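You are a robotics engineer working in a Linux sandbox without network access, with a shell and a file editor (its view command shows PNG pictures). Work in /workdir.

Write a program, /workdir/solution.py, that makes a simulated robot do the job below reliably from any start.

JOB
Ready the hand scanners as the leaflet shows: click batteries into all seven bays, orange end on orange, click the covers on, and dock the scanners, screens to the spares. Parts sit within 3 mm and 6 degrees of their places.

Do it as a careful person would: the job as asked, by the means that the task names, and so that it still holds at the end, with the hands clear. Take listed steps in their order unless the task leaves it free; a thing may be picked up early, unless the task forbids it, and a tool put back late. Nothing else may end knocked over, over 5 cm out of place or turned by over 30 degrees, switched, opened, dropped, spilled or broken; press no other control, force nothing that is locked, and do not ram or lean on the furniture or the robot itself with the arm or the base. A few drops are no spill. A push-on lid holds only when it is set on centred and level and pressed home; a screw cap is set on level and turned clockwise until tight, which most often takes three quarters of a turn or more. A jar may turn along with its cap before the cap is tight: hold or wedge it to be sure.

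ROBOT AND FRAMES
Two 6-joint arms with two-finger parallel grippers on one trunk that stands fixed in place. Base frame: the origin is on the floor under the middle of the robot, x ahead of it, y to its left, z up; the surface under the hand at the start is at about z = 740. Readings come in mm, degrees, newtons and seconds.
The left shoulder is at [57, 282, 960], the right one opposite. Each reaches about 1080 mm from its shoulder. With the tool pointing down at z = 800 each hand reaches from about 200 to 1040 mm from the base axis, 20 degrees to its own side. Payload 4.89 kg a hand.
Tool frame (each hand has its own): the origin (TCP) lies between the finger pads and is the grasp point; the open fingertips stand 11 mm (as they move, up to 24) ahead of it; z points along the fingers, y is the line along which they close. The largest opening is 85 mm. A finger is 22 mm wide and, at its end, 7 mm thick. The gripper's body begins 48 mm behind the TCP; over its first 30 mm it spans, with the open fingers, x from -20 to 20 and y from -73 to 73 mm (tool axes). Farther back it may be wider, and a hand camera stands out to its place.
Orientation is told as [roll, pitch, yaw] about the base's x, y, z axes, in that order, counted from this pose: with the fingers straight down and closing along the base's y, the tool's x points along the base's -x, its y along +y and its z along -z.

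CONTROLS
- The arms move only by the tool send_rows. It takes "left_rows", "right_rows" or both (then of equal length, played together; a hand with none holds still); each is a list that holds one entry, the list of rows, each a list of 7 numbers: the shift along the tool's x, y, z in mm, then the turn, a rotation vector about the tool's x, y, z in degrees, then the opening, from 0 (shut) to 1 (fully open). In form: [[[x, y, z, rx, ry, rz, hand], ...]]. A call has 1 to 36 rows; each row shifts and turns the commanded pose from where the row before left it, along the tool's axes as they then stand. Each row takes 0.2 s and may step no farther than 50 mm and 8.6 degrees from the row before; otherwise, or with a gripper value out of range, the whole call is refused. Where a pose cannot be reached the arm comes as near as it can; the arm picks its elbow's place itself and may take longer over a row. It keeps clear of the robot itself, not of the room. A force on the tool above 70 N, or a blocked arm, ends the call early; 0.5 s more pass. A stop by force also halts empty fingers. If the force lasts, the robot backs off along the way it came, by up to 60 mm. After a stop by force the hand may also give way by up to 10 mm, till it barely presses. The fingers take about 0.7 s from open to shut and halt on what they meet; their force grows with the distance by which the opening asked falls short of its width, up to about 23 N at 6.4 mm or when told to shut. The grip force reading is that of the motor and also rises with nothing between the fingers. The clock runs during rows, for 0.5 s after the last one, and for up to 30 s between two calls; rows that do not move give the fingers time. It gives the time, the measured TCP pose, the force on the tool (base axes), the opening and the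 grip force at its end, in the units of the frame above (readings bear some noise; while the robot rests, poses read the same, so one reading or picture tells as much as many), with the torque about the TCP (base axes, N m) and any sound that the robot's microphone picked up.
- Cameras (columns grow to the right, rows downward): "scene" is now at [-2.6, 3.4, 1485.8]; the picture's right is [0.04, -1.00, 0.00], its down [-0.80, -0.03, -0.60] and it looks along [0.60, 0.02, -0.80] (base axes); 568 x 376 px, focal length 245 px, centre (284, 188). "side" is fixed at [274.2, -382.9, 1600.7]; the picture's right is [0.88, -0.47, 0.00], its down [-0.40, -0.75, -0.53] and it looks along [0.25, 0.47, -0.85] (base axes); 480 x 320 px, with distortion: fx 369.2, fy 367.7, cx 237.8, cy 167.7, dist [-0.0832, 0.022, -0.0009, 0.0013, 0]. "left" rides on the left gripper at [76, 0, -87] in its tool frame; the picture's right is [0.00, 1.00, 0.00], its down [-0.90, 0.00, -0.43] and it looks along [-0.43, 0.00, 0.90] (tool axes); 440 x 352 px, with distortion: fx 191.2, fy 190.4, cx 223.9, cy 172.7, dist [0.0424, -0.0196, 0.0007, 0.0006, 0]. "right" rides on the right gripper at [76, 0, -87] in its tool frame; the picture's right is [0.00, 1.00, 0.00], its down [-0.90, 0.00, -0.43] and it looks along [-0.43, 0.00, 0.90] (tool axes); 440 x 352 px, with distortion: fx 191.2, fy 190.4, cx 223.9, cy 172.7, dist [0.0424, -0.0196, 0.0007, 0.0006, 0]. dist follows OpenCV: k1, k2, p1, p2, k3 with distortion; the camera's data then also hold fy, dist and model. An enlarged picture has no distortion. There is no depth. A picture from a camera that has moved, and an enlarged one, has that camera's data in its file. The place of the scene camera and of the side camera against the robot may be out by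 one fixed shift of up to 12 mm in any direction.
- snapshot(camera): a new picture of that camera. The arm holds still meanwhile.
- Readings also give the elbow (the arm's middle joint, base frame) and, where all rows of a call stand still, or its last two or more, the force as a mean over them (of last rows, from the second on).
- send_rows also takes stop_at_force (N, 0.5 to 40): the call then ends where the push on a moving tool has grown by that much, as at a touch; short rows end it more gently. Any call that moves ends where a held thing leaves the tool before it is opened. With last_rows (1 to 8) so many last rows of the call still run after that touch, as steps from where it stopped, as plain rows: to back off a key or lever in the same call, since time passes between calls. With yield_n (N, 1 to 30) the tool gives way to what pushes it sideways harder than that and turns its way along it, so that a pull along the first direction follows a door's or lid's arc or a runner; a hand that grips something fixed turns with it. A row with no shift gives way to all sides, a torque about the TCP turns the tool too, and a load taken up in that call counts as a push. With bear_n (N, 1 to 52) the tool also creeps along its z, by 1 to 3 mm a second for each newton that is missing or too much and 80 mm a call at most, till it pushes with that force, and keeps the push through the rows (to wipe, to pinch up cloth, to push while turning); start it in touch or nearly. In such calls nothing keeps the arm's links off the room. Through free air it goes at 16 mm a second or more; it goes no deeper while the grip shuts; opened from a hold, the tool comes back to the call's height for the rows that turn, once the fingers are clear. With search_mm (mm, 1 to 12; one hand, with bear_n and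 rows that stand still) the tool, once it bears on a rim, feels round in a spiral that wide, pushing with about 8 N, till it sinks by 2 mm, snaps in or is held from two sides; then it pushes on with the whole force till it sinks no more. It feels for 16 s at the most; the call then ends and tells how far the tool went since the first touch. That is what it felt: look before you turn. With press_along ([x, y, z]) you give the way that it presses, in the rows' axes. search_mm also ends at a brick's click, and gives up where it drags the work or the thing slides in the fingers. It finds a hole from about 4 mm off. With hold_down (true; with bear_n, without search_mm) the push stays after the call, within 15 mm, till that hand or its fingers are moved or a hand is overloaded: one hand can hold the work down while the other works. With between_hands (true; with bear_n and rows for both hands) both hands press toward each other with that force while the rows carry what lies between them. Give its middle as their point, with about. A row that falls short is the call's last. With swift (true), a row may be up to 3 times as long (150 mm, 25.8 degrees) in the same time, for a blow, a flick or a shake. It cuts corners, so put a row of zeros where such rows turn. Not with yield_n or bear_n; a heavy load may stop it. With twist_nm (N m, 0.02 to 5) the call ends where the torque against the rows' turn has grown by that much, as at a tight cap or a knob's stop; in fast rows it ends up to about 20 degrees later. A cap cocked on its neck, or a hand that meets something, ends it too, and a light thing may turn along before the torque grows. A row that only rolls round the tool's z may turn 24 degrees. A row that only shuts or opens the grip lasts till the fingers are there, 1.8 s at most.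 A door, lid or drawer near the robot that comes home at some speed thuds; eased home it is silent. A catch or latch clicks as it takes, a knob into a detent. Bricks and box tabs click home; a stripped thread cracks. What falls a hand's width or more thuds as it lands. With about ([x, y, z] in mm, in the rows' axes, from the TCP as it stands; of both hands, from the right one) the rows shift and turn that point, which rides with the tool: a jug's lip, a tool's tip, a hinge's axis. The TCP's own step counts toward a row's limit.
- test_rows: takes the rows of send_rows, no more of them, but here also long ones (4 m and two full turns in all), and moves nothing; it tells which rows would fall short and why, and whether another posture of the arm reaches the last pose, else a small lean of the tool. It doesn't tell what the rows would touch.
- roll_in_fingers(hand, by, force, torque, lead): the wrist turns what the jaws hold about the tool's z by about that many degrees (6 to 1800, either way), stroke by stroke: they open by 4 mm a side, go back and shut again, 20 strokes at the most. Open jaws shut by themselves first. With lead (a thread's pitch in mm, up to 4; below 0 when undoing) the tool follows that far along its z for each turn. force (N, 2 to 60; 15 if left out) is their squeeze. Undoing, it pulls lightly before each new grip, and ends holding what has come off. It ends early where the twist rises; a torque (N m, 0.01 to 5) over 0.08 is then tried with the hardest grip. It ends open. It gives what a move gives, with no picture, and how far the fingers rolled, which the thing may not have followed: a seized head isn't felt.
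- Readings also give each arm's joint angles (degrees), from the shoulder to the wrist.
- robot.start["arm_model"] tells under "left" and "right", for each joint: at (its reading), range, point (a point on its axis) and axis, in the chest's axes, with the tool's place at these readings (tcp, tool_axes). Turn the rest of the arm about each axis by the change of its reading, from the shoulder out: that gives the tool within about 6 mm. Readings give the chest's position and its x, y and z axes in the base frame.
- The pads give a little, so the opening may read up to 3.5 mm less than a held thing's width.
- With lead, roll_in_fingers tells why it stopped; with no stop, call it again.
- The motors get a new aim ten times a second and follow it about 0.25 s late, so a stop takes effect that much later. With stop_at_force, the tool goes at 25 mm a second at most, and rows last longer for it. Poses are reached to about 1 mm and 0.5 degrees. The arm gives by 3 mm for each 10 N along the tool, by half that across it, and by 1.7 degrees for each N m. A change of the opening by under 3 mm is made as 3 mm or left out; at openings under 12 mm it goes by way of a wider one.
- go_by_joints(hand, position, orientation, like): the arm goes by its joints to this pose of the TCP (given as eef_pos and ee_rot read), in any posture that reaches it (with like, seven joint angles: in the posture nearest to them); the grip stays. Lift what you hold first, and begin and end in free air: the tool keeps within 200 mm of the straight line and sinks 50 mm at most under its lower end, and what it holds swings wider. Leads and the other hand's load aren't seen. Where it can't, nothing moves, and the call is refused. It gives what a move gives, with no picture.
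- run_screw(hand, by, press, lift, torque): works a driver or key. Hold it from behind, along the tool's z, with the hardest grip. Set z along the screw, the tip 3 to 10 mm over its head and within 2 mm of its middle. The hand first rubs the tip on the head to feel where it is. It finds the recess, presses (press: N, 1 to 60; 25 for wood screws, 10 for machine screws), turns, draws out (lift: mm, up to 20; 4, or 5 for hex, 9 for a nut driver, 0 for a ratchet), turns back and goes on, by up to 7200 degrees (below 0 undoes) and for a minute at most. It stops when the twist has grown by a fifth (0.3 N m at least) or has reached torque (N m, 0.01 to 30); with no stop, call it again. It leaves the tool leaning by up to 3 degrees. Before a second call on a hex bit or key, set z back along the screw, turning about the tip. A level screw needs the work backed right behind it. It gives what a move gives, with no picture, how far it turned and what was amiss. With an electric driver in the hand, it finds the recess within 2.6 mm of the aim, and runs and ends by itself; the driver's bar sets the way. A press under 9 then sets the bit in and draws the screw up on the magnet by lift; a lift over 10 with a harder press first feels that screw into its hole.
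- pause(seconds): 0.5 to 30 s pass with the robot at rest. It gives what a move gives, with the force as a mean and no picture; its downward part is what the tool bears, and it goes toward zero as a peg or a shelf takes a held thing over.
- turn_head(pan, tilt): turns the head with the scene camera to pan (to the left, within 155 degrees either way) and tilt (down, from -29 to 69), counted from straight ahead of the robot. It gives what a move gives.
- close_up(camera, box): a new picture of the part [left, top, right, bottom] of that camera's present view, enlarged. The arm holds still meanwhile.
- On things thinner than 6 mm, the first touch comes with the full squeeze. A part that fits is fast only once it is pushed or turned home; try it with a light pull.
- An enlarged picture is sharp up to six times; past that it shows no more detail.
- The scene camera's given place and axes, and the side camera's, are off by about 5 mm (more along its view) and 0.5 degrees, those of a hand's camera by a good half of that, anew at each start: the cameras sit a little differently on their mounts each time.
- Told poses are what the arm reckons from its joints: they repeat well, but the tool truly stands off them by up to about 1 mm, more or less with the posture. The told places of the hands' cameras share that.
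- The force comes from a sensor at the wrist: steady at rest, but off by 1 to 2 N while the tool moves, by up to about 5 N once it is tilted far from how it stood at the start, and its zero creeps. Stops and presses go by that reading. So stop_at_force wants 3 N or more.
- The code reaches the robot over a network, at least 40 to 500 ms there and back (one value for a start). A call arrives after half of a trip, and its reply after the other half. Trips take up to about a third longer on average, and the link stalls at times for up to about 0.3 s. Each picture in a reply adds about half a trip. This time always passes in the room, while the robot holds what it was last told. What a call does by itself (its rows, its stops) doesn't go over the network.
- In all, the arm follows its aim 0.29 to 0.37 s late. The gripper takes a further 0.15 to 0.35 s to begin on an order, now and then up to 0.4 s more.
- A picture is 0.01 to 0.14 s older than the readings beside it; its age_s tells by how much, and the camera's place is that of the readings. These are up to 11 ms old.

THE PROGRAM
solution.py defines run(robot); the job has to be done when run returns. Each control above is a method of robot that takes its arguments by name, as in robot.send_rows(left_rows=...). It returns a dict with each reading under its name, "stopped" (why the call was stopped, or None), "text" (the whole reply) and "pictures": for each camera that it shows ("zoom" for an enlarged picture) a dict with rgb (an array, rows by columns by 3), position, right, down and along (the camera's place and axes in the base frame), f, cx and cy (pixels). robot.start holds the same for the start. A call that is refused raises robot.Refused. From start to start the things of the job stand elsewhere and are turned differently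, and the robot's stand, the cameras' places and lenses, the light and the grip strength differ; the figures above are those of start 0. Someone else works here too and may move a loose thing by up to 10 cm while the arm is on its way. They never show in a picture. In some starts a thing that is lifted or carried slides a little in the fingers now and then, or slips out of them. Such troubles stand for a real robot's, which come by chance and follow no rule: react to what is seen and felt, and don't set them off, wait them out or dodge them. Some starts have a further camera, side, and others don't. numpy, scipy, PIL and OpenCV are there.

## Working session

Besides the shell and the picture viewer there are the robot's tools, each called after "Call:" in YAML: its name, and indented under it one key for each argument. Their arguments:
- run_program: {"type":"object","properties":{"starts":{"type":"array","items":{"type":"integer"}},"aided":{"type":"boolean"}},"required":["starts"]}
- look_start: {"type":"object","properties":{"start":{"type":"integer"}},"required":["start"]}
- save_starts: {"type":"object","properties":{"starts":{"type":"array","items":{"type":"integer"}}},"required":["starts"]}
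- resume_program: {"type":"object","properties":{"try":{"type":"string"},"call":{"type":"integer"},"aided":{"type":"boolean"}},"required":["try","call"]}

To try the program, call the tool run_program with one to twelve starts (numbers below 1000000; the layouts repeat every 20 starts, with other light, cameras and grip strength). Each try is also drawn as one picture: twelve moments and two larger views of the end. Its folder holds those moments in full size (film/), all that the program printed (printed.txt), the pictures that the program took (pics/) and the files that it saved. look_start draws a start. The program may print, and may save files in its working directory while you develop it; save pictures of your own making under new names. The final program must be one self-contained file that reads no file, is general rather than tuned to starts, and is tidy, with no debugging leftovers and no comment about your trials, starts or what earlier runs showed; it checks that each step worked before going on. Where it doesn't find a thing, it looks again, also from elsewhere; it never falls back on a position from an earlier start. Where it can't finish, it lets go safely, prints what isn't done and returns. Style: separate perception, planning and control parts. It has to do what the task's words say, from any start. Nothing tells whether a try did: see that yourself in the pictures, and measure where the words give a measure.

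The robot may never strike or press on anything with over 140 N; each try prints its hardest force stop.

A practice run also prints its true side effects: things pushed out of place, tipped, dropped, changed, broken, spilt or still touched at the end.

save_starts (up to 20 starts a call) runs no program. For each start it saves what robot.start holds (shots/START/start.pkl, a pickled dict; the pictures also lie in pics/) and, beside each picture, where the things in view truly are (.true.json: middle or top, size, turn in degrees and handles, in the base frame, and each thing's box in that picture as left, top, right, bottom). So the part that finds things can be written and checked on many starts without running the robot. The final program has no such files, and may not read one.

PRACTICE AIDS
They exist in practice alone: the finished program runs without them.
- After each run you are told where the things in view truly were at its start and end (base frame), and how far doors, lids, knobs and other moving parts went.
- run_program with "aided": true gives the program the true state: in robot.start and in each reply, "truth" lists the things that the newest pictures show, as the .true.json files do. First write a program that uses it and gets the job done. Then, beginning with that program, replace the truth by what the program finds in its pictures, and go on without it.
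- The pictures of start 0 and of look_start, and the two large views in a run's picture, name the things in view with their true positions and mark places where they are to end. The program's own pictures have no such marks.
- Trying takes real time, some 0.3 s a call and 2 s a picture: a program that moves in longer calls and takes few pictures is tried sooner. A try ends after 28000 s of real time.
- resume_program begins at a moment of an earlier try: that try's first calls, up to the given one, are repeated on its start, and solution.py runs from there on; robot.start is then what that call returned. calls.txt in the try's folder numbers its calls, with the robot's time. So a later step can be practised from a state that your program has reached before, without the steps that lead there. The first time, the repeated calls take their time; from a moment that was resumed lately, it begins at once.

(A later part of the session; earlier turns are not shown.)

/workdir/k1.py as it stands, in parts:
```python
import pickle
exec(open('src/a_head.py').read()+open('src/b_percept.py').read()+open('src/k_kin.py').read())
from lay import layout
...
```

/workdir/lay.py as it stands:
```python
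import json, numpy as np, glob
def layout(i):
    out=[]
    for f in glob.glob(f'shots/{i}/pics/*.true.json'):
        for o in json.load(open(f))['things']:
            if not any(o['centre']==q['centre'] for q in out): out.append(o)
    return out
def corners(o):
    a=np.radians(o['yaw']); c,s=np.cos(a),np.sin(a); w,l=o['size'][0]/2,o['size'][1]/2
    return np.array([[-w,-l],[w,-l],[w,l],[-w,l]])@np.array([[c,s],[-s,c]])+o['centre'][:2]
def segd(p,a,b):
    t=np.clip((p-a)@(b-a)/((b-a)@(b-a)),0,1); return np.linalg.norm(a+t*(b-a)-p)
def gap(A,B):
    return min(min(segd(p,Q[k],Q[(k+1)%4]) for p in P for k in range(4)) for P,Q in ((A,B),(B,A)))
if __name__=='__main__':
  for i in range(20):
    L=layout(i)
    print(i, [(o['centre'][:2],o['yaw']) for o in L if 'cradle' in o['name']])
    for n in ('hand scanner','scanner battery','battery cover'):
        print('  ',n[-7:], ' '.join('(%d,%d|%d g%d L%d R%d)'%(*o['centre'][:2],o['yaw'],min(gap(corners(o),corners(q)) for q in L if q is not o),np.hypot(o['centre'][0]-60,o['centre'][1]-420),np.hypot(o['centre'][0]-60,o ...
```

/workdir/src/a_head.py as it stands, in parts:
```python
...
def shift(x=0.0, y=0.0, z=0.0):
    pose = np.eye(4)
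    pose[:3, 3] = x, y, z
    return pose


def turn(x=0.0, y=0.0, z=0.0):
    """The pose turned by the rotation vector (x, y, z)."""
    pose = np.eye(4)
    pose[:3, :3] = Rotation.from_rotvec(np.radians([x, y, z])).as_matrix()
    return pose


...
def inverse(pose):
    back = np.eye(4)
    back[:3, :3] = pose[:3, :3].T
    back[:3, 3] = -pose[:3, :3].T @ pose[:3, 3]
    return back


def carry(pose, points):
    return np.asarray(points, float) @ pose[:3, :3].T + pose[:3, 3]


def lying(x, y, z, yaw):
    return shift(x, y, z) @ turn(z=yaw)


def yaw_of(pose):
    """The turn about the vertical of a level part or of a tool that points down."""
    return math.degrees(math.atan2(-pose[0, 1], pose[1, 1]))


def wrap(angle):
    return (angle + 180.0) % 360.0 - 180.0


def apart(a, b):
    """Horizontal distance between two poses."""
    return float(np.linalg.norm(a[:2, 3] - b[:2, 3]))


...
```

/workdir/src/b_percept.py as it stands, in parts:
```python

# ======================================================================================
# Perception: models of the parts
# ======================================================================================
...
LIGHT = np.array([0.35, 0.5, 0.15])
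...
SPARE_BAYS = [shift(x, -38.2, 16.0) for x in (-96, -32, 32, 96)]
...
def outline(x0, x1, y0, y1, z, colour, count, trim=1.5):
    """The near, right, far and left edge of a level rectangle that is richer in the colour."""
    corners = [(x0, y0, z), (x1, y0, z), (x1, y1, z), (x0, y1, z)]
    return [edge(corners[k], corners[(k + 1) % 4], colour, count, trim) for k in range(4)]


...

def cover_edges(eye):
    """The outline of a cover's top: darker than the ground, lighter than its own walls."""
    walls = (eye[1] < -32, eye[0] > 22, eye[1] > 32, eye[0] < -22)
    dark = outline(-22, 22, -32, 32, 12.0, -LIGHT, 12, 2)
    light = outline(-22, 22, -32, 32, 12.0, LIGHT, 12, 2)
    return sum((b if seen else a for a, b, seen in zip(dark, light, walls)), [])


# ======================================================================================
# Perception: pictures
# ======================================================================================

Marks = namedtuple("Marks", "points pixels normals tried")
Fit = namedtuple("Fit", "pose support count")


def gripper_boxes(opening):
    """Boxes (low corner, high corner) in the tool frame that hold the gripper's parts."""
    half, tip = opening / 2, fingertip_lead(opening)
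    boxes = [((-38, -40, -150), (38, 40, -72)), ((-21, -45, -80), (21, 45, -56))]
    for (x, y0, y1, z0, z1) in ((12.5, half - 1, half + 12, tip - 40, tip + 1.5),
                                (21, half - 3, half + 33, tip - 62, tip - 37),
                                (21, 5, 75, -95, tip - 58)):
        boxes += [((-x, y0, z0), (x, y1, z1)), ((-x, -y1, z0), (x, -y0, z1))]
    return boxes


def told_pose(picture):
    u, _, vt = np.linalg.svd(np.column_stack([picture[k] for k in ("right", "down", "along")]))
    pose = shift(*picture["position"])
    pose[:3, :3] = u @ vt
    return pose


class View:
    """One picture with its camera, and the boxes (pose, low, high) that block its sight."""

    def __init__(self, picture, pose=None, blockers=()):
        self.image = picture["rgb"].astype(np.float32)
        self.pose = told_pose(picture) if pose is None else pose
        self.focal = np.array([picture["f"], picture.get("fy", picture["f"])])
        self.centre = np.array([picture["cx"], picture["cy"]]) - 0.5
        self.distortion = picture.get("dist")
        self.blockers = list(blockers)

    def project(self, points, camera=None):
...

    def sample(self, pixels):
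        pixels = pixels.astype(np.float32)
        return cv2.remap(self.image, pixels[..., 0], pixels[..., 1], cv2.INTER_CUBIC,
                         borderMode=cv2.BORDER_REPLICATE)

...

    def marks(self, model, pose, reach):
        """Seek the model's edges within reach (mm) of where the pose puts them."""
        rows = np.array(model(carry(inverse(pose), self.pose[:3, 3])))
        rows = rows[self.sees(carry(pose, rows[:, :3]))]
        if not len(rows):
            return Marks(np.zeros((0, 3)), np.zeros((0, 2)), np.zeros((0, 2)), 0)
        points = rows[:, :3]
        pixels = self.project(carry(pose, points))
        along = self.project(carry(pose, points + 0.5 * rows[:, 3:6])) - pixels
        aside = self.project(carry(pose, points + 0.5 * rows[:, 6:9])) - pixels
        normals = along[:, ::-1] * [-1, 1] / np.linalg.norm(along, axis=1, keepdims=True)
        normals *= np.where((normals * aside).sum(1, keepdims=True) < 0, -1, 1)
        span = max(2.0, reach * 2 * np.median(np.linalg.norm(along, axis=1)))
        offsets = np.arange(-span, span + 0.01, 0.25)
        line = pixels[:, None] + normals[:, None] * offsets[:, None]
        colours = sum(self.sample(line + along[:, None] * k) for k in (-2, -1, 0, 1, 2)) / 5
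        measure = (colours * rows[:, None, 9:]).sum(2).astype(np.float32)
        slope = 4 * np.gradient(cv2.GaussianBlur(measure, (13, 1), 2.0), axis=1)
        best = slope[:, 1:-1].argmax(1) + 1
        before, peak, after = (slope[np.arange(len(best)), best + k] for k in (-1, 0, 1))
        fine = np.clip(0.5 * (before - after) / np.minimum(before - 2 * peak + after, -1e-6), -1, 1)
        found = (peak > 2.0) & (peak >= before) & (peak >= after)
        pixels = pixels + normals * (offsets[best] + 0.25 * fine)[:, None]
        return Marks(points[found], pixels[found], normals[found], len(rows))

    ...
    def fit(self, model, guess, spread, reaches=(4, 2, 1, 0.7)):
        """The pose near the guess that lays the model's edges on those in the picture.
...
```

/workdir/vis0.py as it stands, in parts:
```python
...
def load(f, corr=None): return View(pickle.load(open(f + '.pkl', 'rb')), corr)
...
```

View /workdir/tmp/m.png

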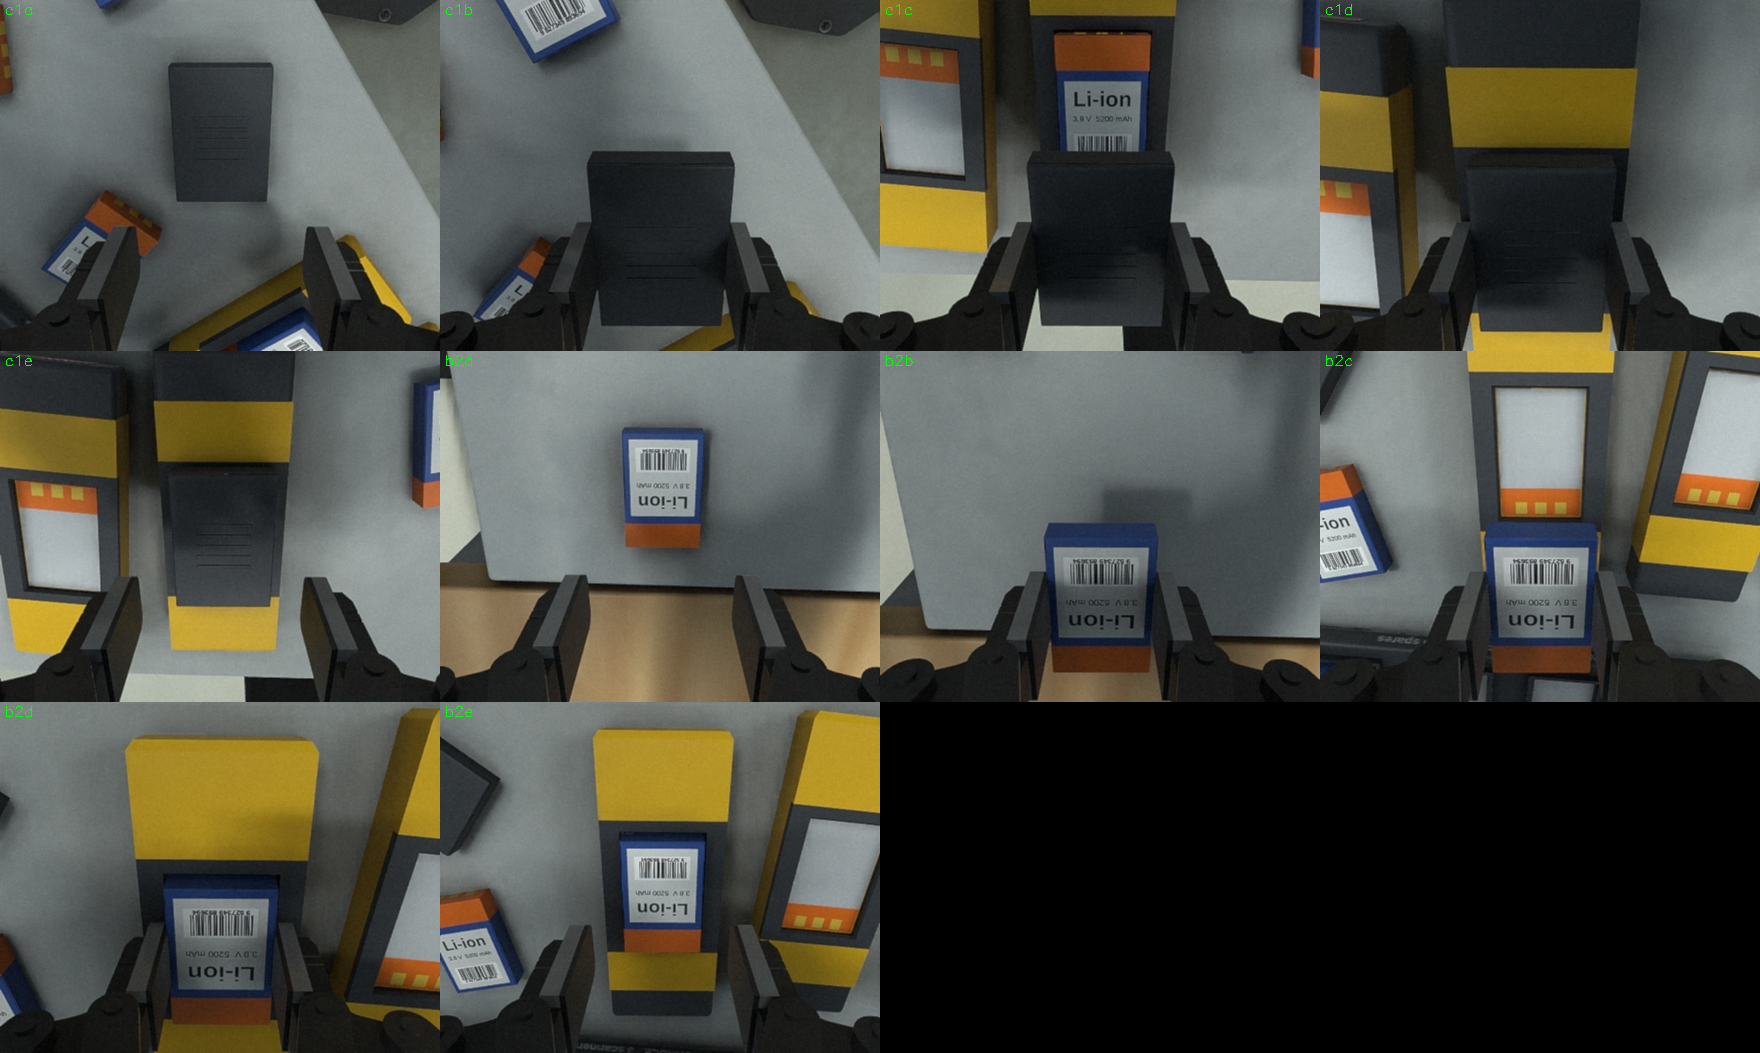

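```bash
cd /workdir && cp src/b_percept.py src/b_percept_old.py && python3 - <<'EOF'
s=open('src/b_percept.py').read()
old=s[s.index('def cover_edges(eye):'):s.index('# ======================================================================================\n# Perception: pictures')]
new='''def cover_edges(eye):
    """A cover's dark silhouette: the foot of each wall that the eye sees, the top of the others."""
    walls = (eye[1] < -32, eye[0] > 22, eye[1] > 32, eye[0] < -22)
    tops, feet = (outline(-22, 22, -32, 32, z, -LIGHT, 12, 2) for z in (12.0, 0.0))
    return sum((foot if seen else top for top, foot, seen in zip(tops, feet, walls)), [])


PAINTS = {"table": (140, 145, 150), "dark": (50, 55, 62), "white": (170, 178, 190),
          "yellow": (200, 160, 30), "orange": (190, 95, 35), "blue": (35, 65, 125)}
CELL = 2.0


def painted(width, length, patches):
    """A part as seen from above, one pixel to a cell, from patches (x0, x1, y0, y1, paint)."""
    x, y = np.meshgrid(np.arange(width) - (width - 1) / 2, np.arange(length) - (length - 1) / 2)
    image = np.full((length, width, 3), PAINTS["table"], np.float32)
    for x0, x1, y0, y1, paint in patches:
        image[(x > x0) & (x < x1) & (y > y0) & (y < y1)] = PAINTS[paint]
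    return cv2.resize(image, None, fx=1 / CELL, fy=1 / CELL, interpolation=cv2.INTER_AREA)


def bay_patches(bay):
    x, y = bay[:2, 3]
    return [(x - 18, x + 18, y - 28, y + 15, "white"), (x - 18, x + 18, y + 15, y + 28, "orange")]


# size: width, length, height; levels: the heights at which the stamp shows; edges: its fine model.
Kind = namedtuple("Kind", "name size levels stamp edges")

CRADLE = Kind("cradle", (270, 155, 44), (16,), painted(262, 146, [
    (-135, 135, -78, 78, "dark"), *sum(map(bay_patches, SPARE_BAYS), [])]), cradle_edges)
SCANNER = Kind("scanner", (56, 150, 22), (22,), painted(62, 158, [
    (-28, 28, -75, 75, "dark"), (-28, 28, -75, -40, "yellow"), (-28, 28, 29, 54, "yellow"),
    (-18, 18, -33, 23, "table")]), scanner_edges)
BATTERY = Kind("battery", (36, 56, 13), (13,), painted(38, 58, [
    (-18, 18, -28, 15, "blue"), (-15, 15, -25, 11, "white"), (-18, 18, 15, 28, "orange")]), battery_edges)
COVER = Kind("cover", (44, 64, 12), (0, 12), painted(54, 74, [(-22, 22, -32, 32, "dark")]), cover_edges)


'''
s=s.replace(old,new)
s=s.replace('''    def marks(self, model, pose, reach):''','''    def plan(self, frame, radius, levels):
        """The lightest of the level planes about the frame, as seen from above."""
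        steps = np.arange(-radius, radius + 0.1, CELL)
        x, y = np.meshgrid(steps, steps)
        planes = [self.sample(self.project(carry(frame, np.dstack([x, y, np.full_like(x, z)])))) for z in levels]
        return np.max(planes, axis=0)

    def likenesses(self, kind, frame, radius):
        """Rough poses (with a score up to 1) of what looks like the kind within the radius."""
        radius += max(kind.stamp.shape)
        found = []
        for yaw in np.arange(0, 90, 6):
            turned = frame @ turn(z=yaw)
            plan = self.plan(turned, radius, kind.levels)
            plan += np.random.default_rng(0).uniform(-12, 12, plan.shape).astype(np.float32)
            for quarter in range(4):
                stamp = np.rot90(kind.stamp, -quarter).copy()
                scores = cv2.matchTemplate(plan, stamp, cv2.TM_CCOEFF_NORMED)
                peaks = (scores > 0.45) & (scores == cv2.dilate(scores, np.ones((15, 15))))
                for cell in np.argwhere(peaks):
                    y, x = (cell + (np.array(stamp.shape[:2]) - 1) / 2) * CELL - radius
                    found.append((scores[tuple(cell)], turned @ lying(x, y, 0, 90 * quarter)))
        best = []
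        for score, pose in sorted(found, key=lambda pair: -pair[0]):
            if all(apart(pose, other) > 0.7 * kind.size[0] for _, other in best):
                best.append((score, pose))
        return best

    def marks(self, model, pose, reach):''')
open('src/b_percept.py','w').write(s)
EOF
cat > d1.py <<'EOF'
import pickle, time, sys
exec(open('src/a_head.py').read()+open('src/b_percept.py').read())
from lay import layout
names={'cradle':'charging cradle','scanner':'hand scanner','battery':'scanner battery','cover':'battery cover'}
for i in range(20):
    v=View(pickle.load(open(f'survey/{i}.pkl','rb'))); L=layout(i); out=[]; t=time.time()
    for k in (CRADLE,SCANNER,BATTERY,COVER):
        T=[lying(*o['centre'][:2],740,o['yaw']) for o in L if o['name']==names[k.name]]
        good,bad=[],[]
        for sc,p in v.likenesses(k,lying(650,0,740,0),480):
            f=v.fit(k.edges,p,(4,4,.3,.02,.02,4))
            m=[q for q in T if apart(q,p)<25 and abs(wrap((yaw_of(q)-yaw_of(p))*(2 if k is COVER else 1)))<14]
            (good if m else bad).append((sc,f.support))
        good=np.array(good); bad=np.array(bad+[(0,0)]); b=bad[np.argmax(bad.prod(1))]
        out.append(f'{k.name} {len(good)}/{len(T)} min {good[:,0].min():.2f} {good[:,1].min():.2f} | bad n={len(bad)-1} {bad[:,0].max():.2f} {bad[:,1].max():.2f} ({b[0]:.2f},{b[1]:.2f})')
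    print(i,' || '.join(out),round(time.time()-t,1),flush=True)
EOF
python3 d1.py
```

```text
0 cradle 1/1 min 0.91 0.83 | bad n=2 0.49 0.20 (0.46,0.20) || scanner 3/3 min 0.78 0.98 | bad n=0 0.00 0.00 (0.00,0.00) || battery 7/7 min 0.81 0.85 | bad n=94 0.74 0.65 (0.73,0.65) || cover 3/3 min 0.90 1.00 | bad n=43 0.62 0.77 (0.57,0.77) 10.1
1 cradle 1/1 min 0.90 1.00 | bad n=5 0.57 0.38 (0.57,0.38) || scanner 3/3 min 0.77 1.00 | bad n=1 0.46 0.29 (0.46,0.29) || battery 7/7 min 0.79 1.00 | bad n=97 0.75 0.80 (0.75,0.80) || cover 3/3 min 0.88 1.00 | bad n=34 0.62 0.69 (0.55,0.69) 10.2
2 cradle 1/1 min 0.92 0.52 | bad n=4 0.55 0.37 (0.55,0.37) || scanner 3/3 min 0.75 0.71 | bad n=0 0.00 0.00 (0.00,0.00) || battery 7/7 min 0.72 0.85 | bad n=94 0.74 0.70 (0.72,0.70) || cover 3/3 min 0.87 0.54 | bad n=38 0.61 0.75 (0.59,0.69) 9.8
3 cradle 1/1 min 0.91 0.78 | bad n=5 0.55 0.37 (0.55,0.37) || scanner 3/3 min 0.75 1.00 | bad n=0 0.00 0.00 (0.00,0.00) || battery 7/7 min 0.74 0.89 | bad n=86 0.74 0.72 (0.74,0.72) || cover 3/3 min 0.86 1.00 | bad n=36 0.60 0.77 (0.60,0.73) 9.6
4 cradle 1/1 min 0.91 0.68 | bad n=5 0.54 0.45 (0.54,0.45) || scanner 3/3 min 0.76 0.76 | bad n=0 0.00 0.00 (0.00,0.00) || battery 7/7 min 0.70 0.96 | bad n=105 0.72 0.67 (0.71,0.67) || cover 3/3 min 0.87 0.85 | bad n=35 0.60 0.69 (0.57,0.67) 11.6
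5 cradle 1/1 min 0.89 1.00 | bad n=6 0.56 0.33 (0.56,0.33) || scanner 3/3 min 0.78 1.00 | bad n=0 0.00 0.00 (0.00,0.00) || battery 7/7 min 0.74 1.00 | bad n=74 0.74 0.72 (0.72,0.72) || cover 3/3 min 0.88 1.00 | bad n=40 0.67 0.75 (0.67,0.62) 12.0
6 cradle 1/1 min 0.87 1.00 | bad n=7 0.54 0.36 (0.52,0.36) || scanner 3/3 min 0.76 1.00 | bad n=0 0.00 0.00 (0.00,0.00) || battery 7/7 min 0.80 1.00 | bad n=87 0.76 0.70 (0.76,0.70) || cover 3/3 min 0.88 0.96 | bad n=42 0.62 0.71 (0.57,0.62) 14.1Traceback (most recent call last):
  File "/workdir/d1.py", line 15, in <module>
    out.append(f'{k.name} {len(good)}/{len(T)} min {good[:,0].min():.2f} {good[:,1].min():.2f} | bad n={len(bad)-1} {bad[:,0].max():.2f} {bad[:,1].max():.2f} ({b[0]:.2f},{b[1]:.2f})')
                                                    ~~~~^^^^^
IndexError: too many indices for array: array is 1-dimensional, but 2 were indexed
```

```bash
cd /workdir && python3 - <<'EOF'
s=open('src/b_percept.py').read()
a=s.index('    def __init__(self, picture, pose=None, blockers=()):'); b=s.index('    def sample(self, pixels):')
s=s[:a]+'''    def __init__(self, picture, pose, blockers=()):
        self.image = picture["rgb"].astype(np.float32)
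        self.pose = pose
        self.lens = np.array([[picture["f"], 0, picture["cx"] - 0.5],
                              [0, picture.get("fy", picture["f"]), picture["cy"] - 0.5], [0, 0, 1]])
        self.blockers = list(blockers)

    def project(self, points, camera=None):
        rays = carry(inverse(self.pose if camera is None else camera), points) @ self.lens.T
        return rays[..., :2] / np.maximum(rays[..., 2:], 1.0)

'''+s[b:]
a=s.index('    def plan(self'); b=s.index('    def likenesses')
s=s[:a]+'''    def plan(self, frame, radius, levels):
        """The lightest of the level planes about the frame, as seen from above."""
        cells = int(2 * radius / CELL) + 1
        planes = []
        for z in levels:
            corner = inverse(self.pose) @ frame @ shift(-radius, -radius, z)
            mapping = self.lens @ (corner[:3, [0, 1, 3]] * [CELL, CELL, 1])
            planes.append(cv2.warpPerspective(self.image, mapping, (cells, cells), borderMode=cv2.BORDER_REPLICATE,
                                              flags=cv2.INTER_LINEAR | cv2.WARP_INVERSE_MAP))
        return np.max(planes, axis=0)

'''+s[b:]
a=s.index('    def likenesses'); b=s.index('    def marks(')
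s=s[:a]+'''    def likenesses(self, kind, frame, radius):
        """Rough poses of what looks like the kind within the radius of the frame, with scores up to 1."""
        border = radius + max(kind.stamp.shape) * CELL / 2
        found = []
        for yaw in np.arange(0, 90, 6):
            turned = frame @ turn(z=yaw)
            plan = self.plan(turned, border, kind.levels)
            plan[::2, ::2] += 16  # a grain, so that faint shades score low
            for quarter in range(4):
                stamp = np.rot90(kind.stamp, -quarter).copy()
                scores = cv2.matchTemplate(plan, stamp, cv2.TM_CCOEFF_NORMED)
                peaks = (scores > 0.55) & (scores == cv2.dilate(scores, np.ones((15, 15))))
                for cell in np.argwhere(peaks):
                    y, x = (cell + (np.array(stamp.shape[:2]) - 1) / 2) * CELL - border
                    if math.hypot(x, y) < radius:
                        found.append((scores[tuple(cell)], turned @ lying(x, y, 0, 90 * quarter)))
        best = []
        for score, pose in sorted(found, key=lambda pair: -pair[0]):
            if all(apart(pose, other) > 0.7 * kind.size[0] for _, other in best):
                best.append((score, pose))
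        return best

    def colour(self, pose, points):
        return np.median(self.sample(self.project(carry(pose, points))[None])[0], axis=0) + 1.0

    def blueness(self, battery):
        """How much bluer than its label a battery's frame looks: about 1 where there is none."""
        frame = [(x, y, 13) for x in (-16.5, 16.5) for y in (-24, -16, 4, 10)] + [(x, 13, 13) for x in (-12, -4, 4, 12)]
        label = [(x, y, 13) for x in (-13, 13) for y in (-22, -12, -5, 9)]
        red, _, blue = self.colour(battery, frame) / self.colour(battery, label)
        return blue / red

'''+s[b:]
open('src/b_percept.py','w').write(s)
EOF
cat > d1.py <<'EOF'
import pickle, time, sys
exec(open('src/a_head.py').read()+open('src/b_percept.py').read())
from lay import layout
names={'cradle':'charging cradle','scanner':'hand scanner','battery':'scanner battery','cover':'battery cover'}
for i in range(20):
    pic=pickle.load(open(f'survey/{i}.pkl','rb')); v=View(pic,told_pose(pic)); L=layout(i); out=[]; t=time.time(); offs=[]
    for k in (CRADLE,SCANNER,BATTERY,COVER):
        T=[lying(*o['centre'][:2],740,o['yaw']) for o in L if o['name']==names[k.name]]
        good,bad=[],[]
        for sc,p in v.likenesses(k,lying(650,0,740,0),540):
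            f=v.fit(k.edges,p,(6,6,3,.02,.02,5),(6,4,2,1))
            m=[q for q in T if apart(q,p)<38 and abs(wrap((yaw_of(q)-yaw_of(p))*(2 if k is COVER else 1)))<14]
            (good if m else bad).append((sc,f.support,v.blueness(f.pose)))
            if m: offs.append((f.pose-m[0])[:2,3])
        good=np.array(good); bad=np.array(bad+[(0,0,0)]); b=bad[np.argmax(bad[:,:2].prod(1))]
        out.append(f'{k.name[:3]} {len(good)}/{len(T)} {good[:,0].min():.2f} {good[:,1].min():.2f} | n={len(bad)-1} ({b[0]:.2f},{b[1]:.2f})'+(f' blue {good[:,2].min():.2f} {bad[:,2].max():.2f}' if k is BATTERY else ''))
    print(i,' || '.join(out),round(time.time()-t,1),np.round(offs[0]),np.round(np.abs(offs-offs[0]).max(0)),flush=True)
EOF
python3 d1.py
```

```text
0 cra 1/1 0.91 1.00 | n=0 (0.00,0.00) || sca 3/3 0.78 1.00 | n=0 (0.00,0.00) || bat 7/7 0.81 0.91 | n=36 (0.75,0.65) blue 2.05 1.09 || cov 3/3 0.90 1.00 | n=13 (0.58,0.79) 9.4 [-10.  -1.] [6. 4.]
1 cra 1/1 0.91 1.00 | n=1 (0.57,0.38) || sca 3/3 0.78 1.00 | n=0 (0.00,0.00) || bat 7/7 0.81 1.00 | n=32 (0.75,0.78) blue 2.55 1.13 || cov 3/3 0.89 1.00 | n=8 (0.57,0.67) 9.3 [3. 1.] [5. 3.]
2 cra 1/1 0.92 0.96 | n=1 (0.55,0.39) || sca 3/3 0.76 0.71 | n=0 (0.00,0.00) || bat 7/7 0.75 0.85 | n=32 (0.72,0.65) blue 2.37 1.13 || cov 3/3 0.88 1.00 | n=6 (0.60,0.69) 9.5 [ 3. -2.] [16.  6.]
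3 cra 1/1 0.92 1.00 | n=1 (0.55,0.37) || sca 3/3 0.76 1.00 | n=0 (0.00,0.00) || bat 7/7 0.77 0.96 | n=37 (0.74,0.72) blue 2.28 1.11 || cov 3/3 0.87 1.00 | n=7 (0.61,0.73) 9.5 [-10. -11.] [8. 4.]
4 cra 1/1 0.92 1.00 | n=0 (0.00,0.00) || sca 3/3 0.78 1.00 | n=0 (0.00,0.00) || bat 7/7 0.75 1.00 | n=37 (0.68,0.69) blue 3.00 1.15 || cov 3/3 0.87 1.00 | n=4 (0.57,0.73) 9.3 [-3.  2.] [10.  5.]
5 cra 1/1 0.89 1.00 | n=1 (0.57,0.37) || sca 3/3 0.78 1.00 | n=0 (0.00,0.00) || bat 7/7 0.77 1.00 | n=34 (0.73,0.67) blue 2.08 1.08 || cov 3/3 0.89 1.00 | n=5 (0.57,0.67) 9.5 [6. 8.] [3. 2.]
6 cra 1/1 0.88 1.00 | n=0 (0.00,0.00) || sca 3/3 0.76 1.00 | n=0 (0.00,0.00) || bat 7/7 0.83 1.00 | n=30 (0.76,0.70) blue 1.98 1.11 || cov 3/3 0.89 1.00 | n=6 (0.57,0.69) 9.4 [-2.  0.] [3. 2.]
7 cra 1/1 0.92 1.00 | n=3 (0.59,0.26) || sca 3/3 0.77 0.69 | n=0 (0.00,0.00) || bat 8/7 0.55 0.37 | n=26 (0.73,0.67) blue 1.01 1.05 || cov 3/3 0.88 1.00 | n=4 (0.63,0.54) 9.3 [ 7. -6.] [32.  8.]
8 cra 1/1 0.93 1.00 | n=0 (0.00,0.00) || sca 3/3 0.78 1.00 | n=0 (0.00,0.00) || bat 7/7 0.77 1.00 | n=30 (0.76,0.61) blue 2.39 1.12 || cov 3/3 0.89 1.00 | n=12 (0.57,0.71) 9.3 [-2.  5.] [7. 4.]
9 cra 1/1 0.93 0.99 | n=1 (0.57,0.33) || sca 3/3 0.78 1.00 | n=0 (0.00,0.00) || bat 7/7 0.79 1.00 | n=36 (0.72,0.61) blue 2.02 1.09 || cov 3/3 0.89 1.00 | n=7 (0.62,0.73) 9.2 [1. 1.] [8. 3.]
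10 cra 1/1 0.93 1.00 | n=0 (0.00,0.00) || sca 3/3 0.76 1.00 | n=0 (0.00,0.00) || bat 7/7 0.76 1.00 | n=37 (0.67,0.65) blue 2.69 1.16 || cov 3/3 0.87 1.00 | n=7 (0.56,0.81) 9.3 [-4. 10.] [9. 4.]
11 cra 1/1 0.94 0.93 | n=0 (0.00,0.00) || sca 3/3 0.80 1.00 | n=0 (0.00,0.00) || bat 7/7 0.81 1.00 | n=30 (0.75,0.63) blue 1.92 1.07 || cov 3/3 0.86 1.00 | n=6 (0.60,0.58) 9.2 [ 9. -1.] [7. 2.]
12 cra 1/1 0.93 1.00 | n=1 (0.56,0.40) || sca 3/3 0.78 1.00 | n=0 (0.00,0.00) || bat 7/7 0.79 0.98 | n=32 (0.75,0.59) blue 2.04 1.09 || cov 3/3 0.87 1.00 | n=6 (0.61,0.77) 9.3 [3. 6.] [10.  5.]
13 cra 1/1 0.89 1.00 | n=0 (0.00,0.00) || sca 3/3 0.76 1.00 | n=0 (0.00,0.00) || bat 7/7 0.76 0.83 | n=35 (0.75,0.61) blue 2.18 1.12 || cov 3/3 0.86 1.00 | n=4 (0.60,0.71) 9.3 [ 3. -1.] [12.  4.]
14 cra 1/1 0.88 1.00 | n=0 (0.00,0.00) || sca 3/3 0.79 1.00 | n=0 (0.00,0.00) || bat 7/7 0.83 1.00 | n=41 (0.77,0.59) blue 1.96 1.11 || cov 3/3 0.89 1.00 | n=7 (0.59,0.65) 10.4 [-4. -7.] [5. 3.]
15 cra 1/1 0.91 1.00 | n=3 (0.58,0.29) || sca 3/3 0.77 1.00 | n=0 (0.00,0.00) || bat 7/7 0.81 0.91 | n=37 (0.72,0.67) blue 1.94 1.14 || cov 3/3 0.89 1.00 | n=3 (0.60,0.65) 10.0 [6. 6.] [11.  4.]
16 cra 1/1 0.88 0.95 | n=0 (0.00,0.00) || sca 3/3 0.75 0.76 | n=0 (0.00,0.00) || bat 7/7 0.73 0.83 | n=36 (0.72,0.67) blue 2.20 1.11 || cov 3/3 0.88 1.00 | n=2 (0.57,0.54) 9.8 [ 1. -4.] [16.  8.]
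17 cra 1/1 0.91 1.00 | n=0 (0.00,0.00) || sca 3/3 0.78 1.00 | n=0 (0.00,0.00) || bat 7/7 0.78 1.00 | n=40 (0.75,0.61) blue 2.81 1.16 || cov 3/3 0.86 1.00 | n=6 (0.57,0.65) 9.2 [ 1. -2.] [4. 3.]
18 cra 1/1 0.86 1.00 | n=0 (0.00,0.00) || sca 3/3 0.77 1.00 | n=0 (0.00,0.00) || bat 7/7 0.76 1.00 | n=29 (0.68,0.57) blue 2.80 1.49 || cov 3/3 0.83 1.00 | n=2 (0.57,0.60) 9.1 [-2.  1.] [6. 2.]
19 cra 1/1 0.86 0.99 | n=0 (0.00,0.00) || sca 3/3 0.79 1.00 | n=0 (0.00,0.00) || bat 7/7 0.72 1.00 | n=31 (0.66,0.65) blue 3.13 1.15 || cov 3/3 0.84 1.00 | n=4 (0.61,0.69) 9.1 [  1. -13.] [8. 5.]
```

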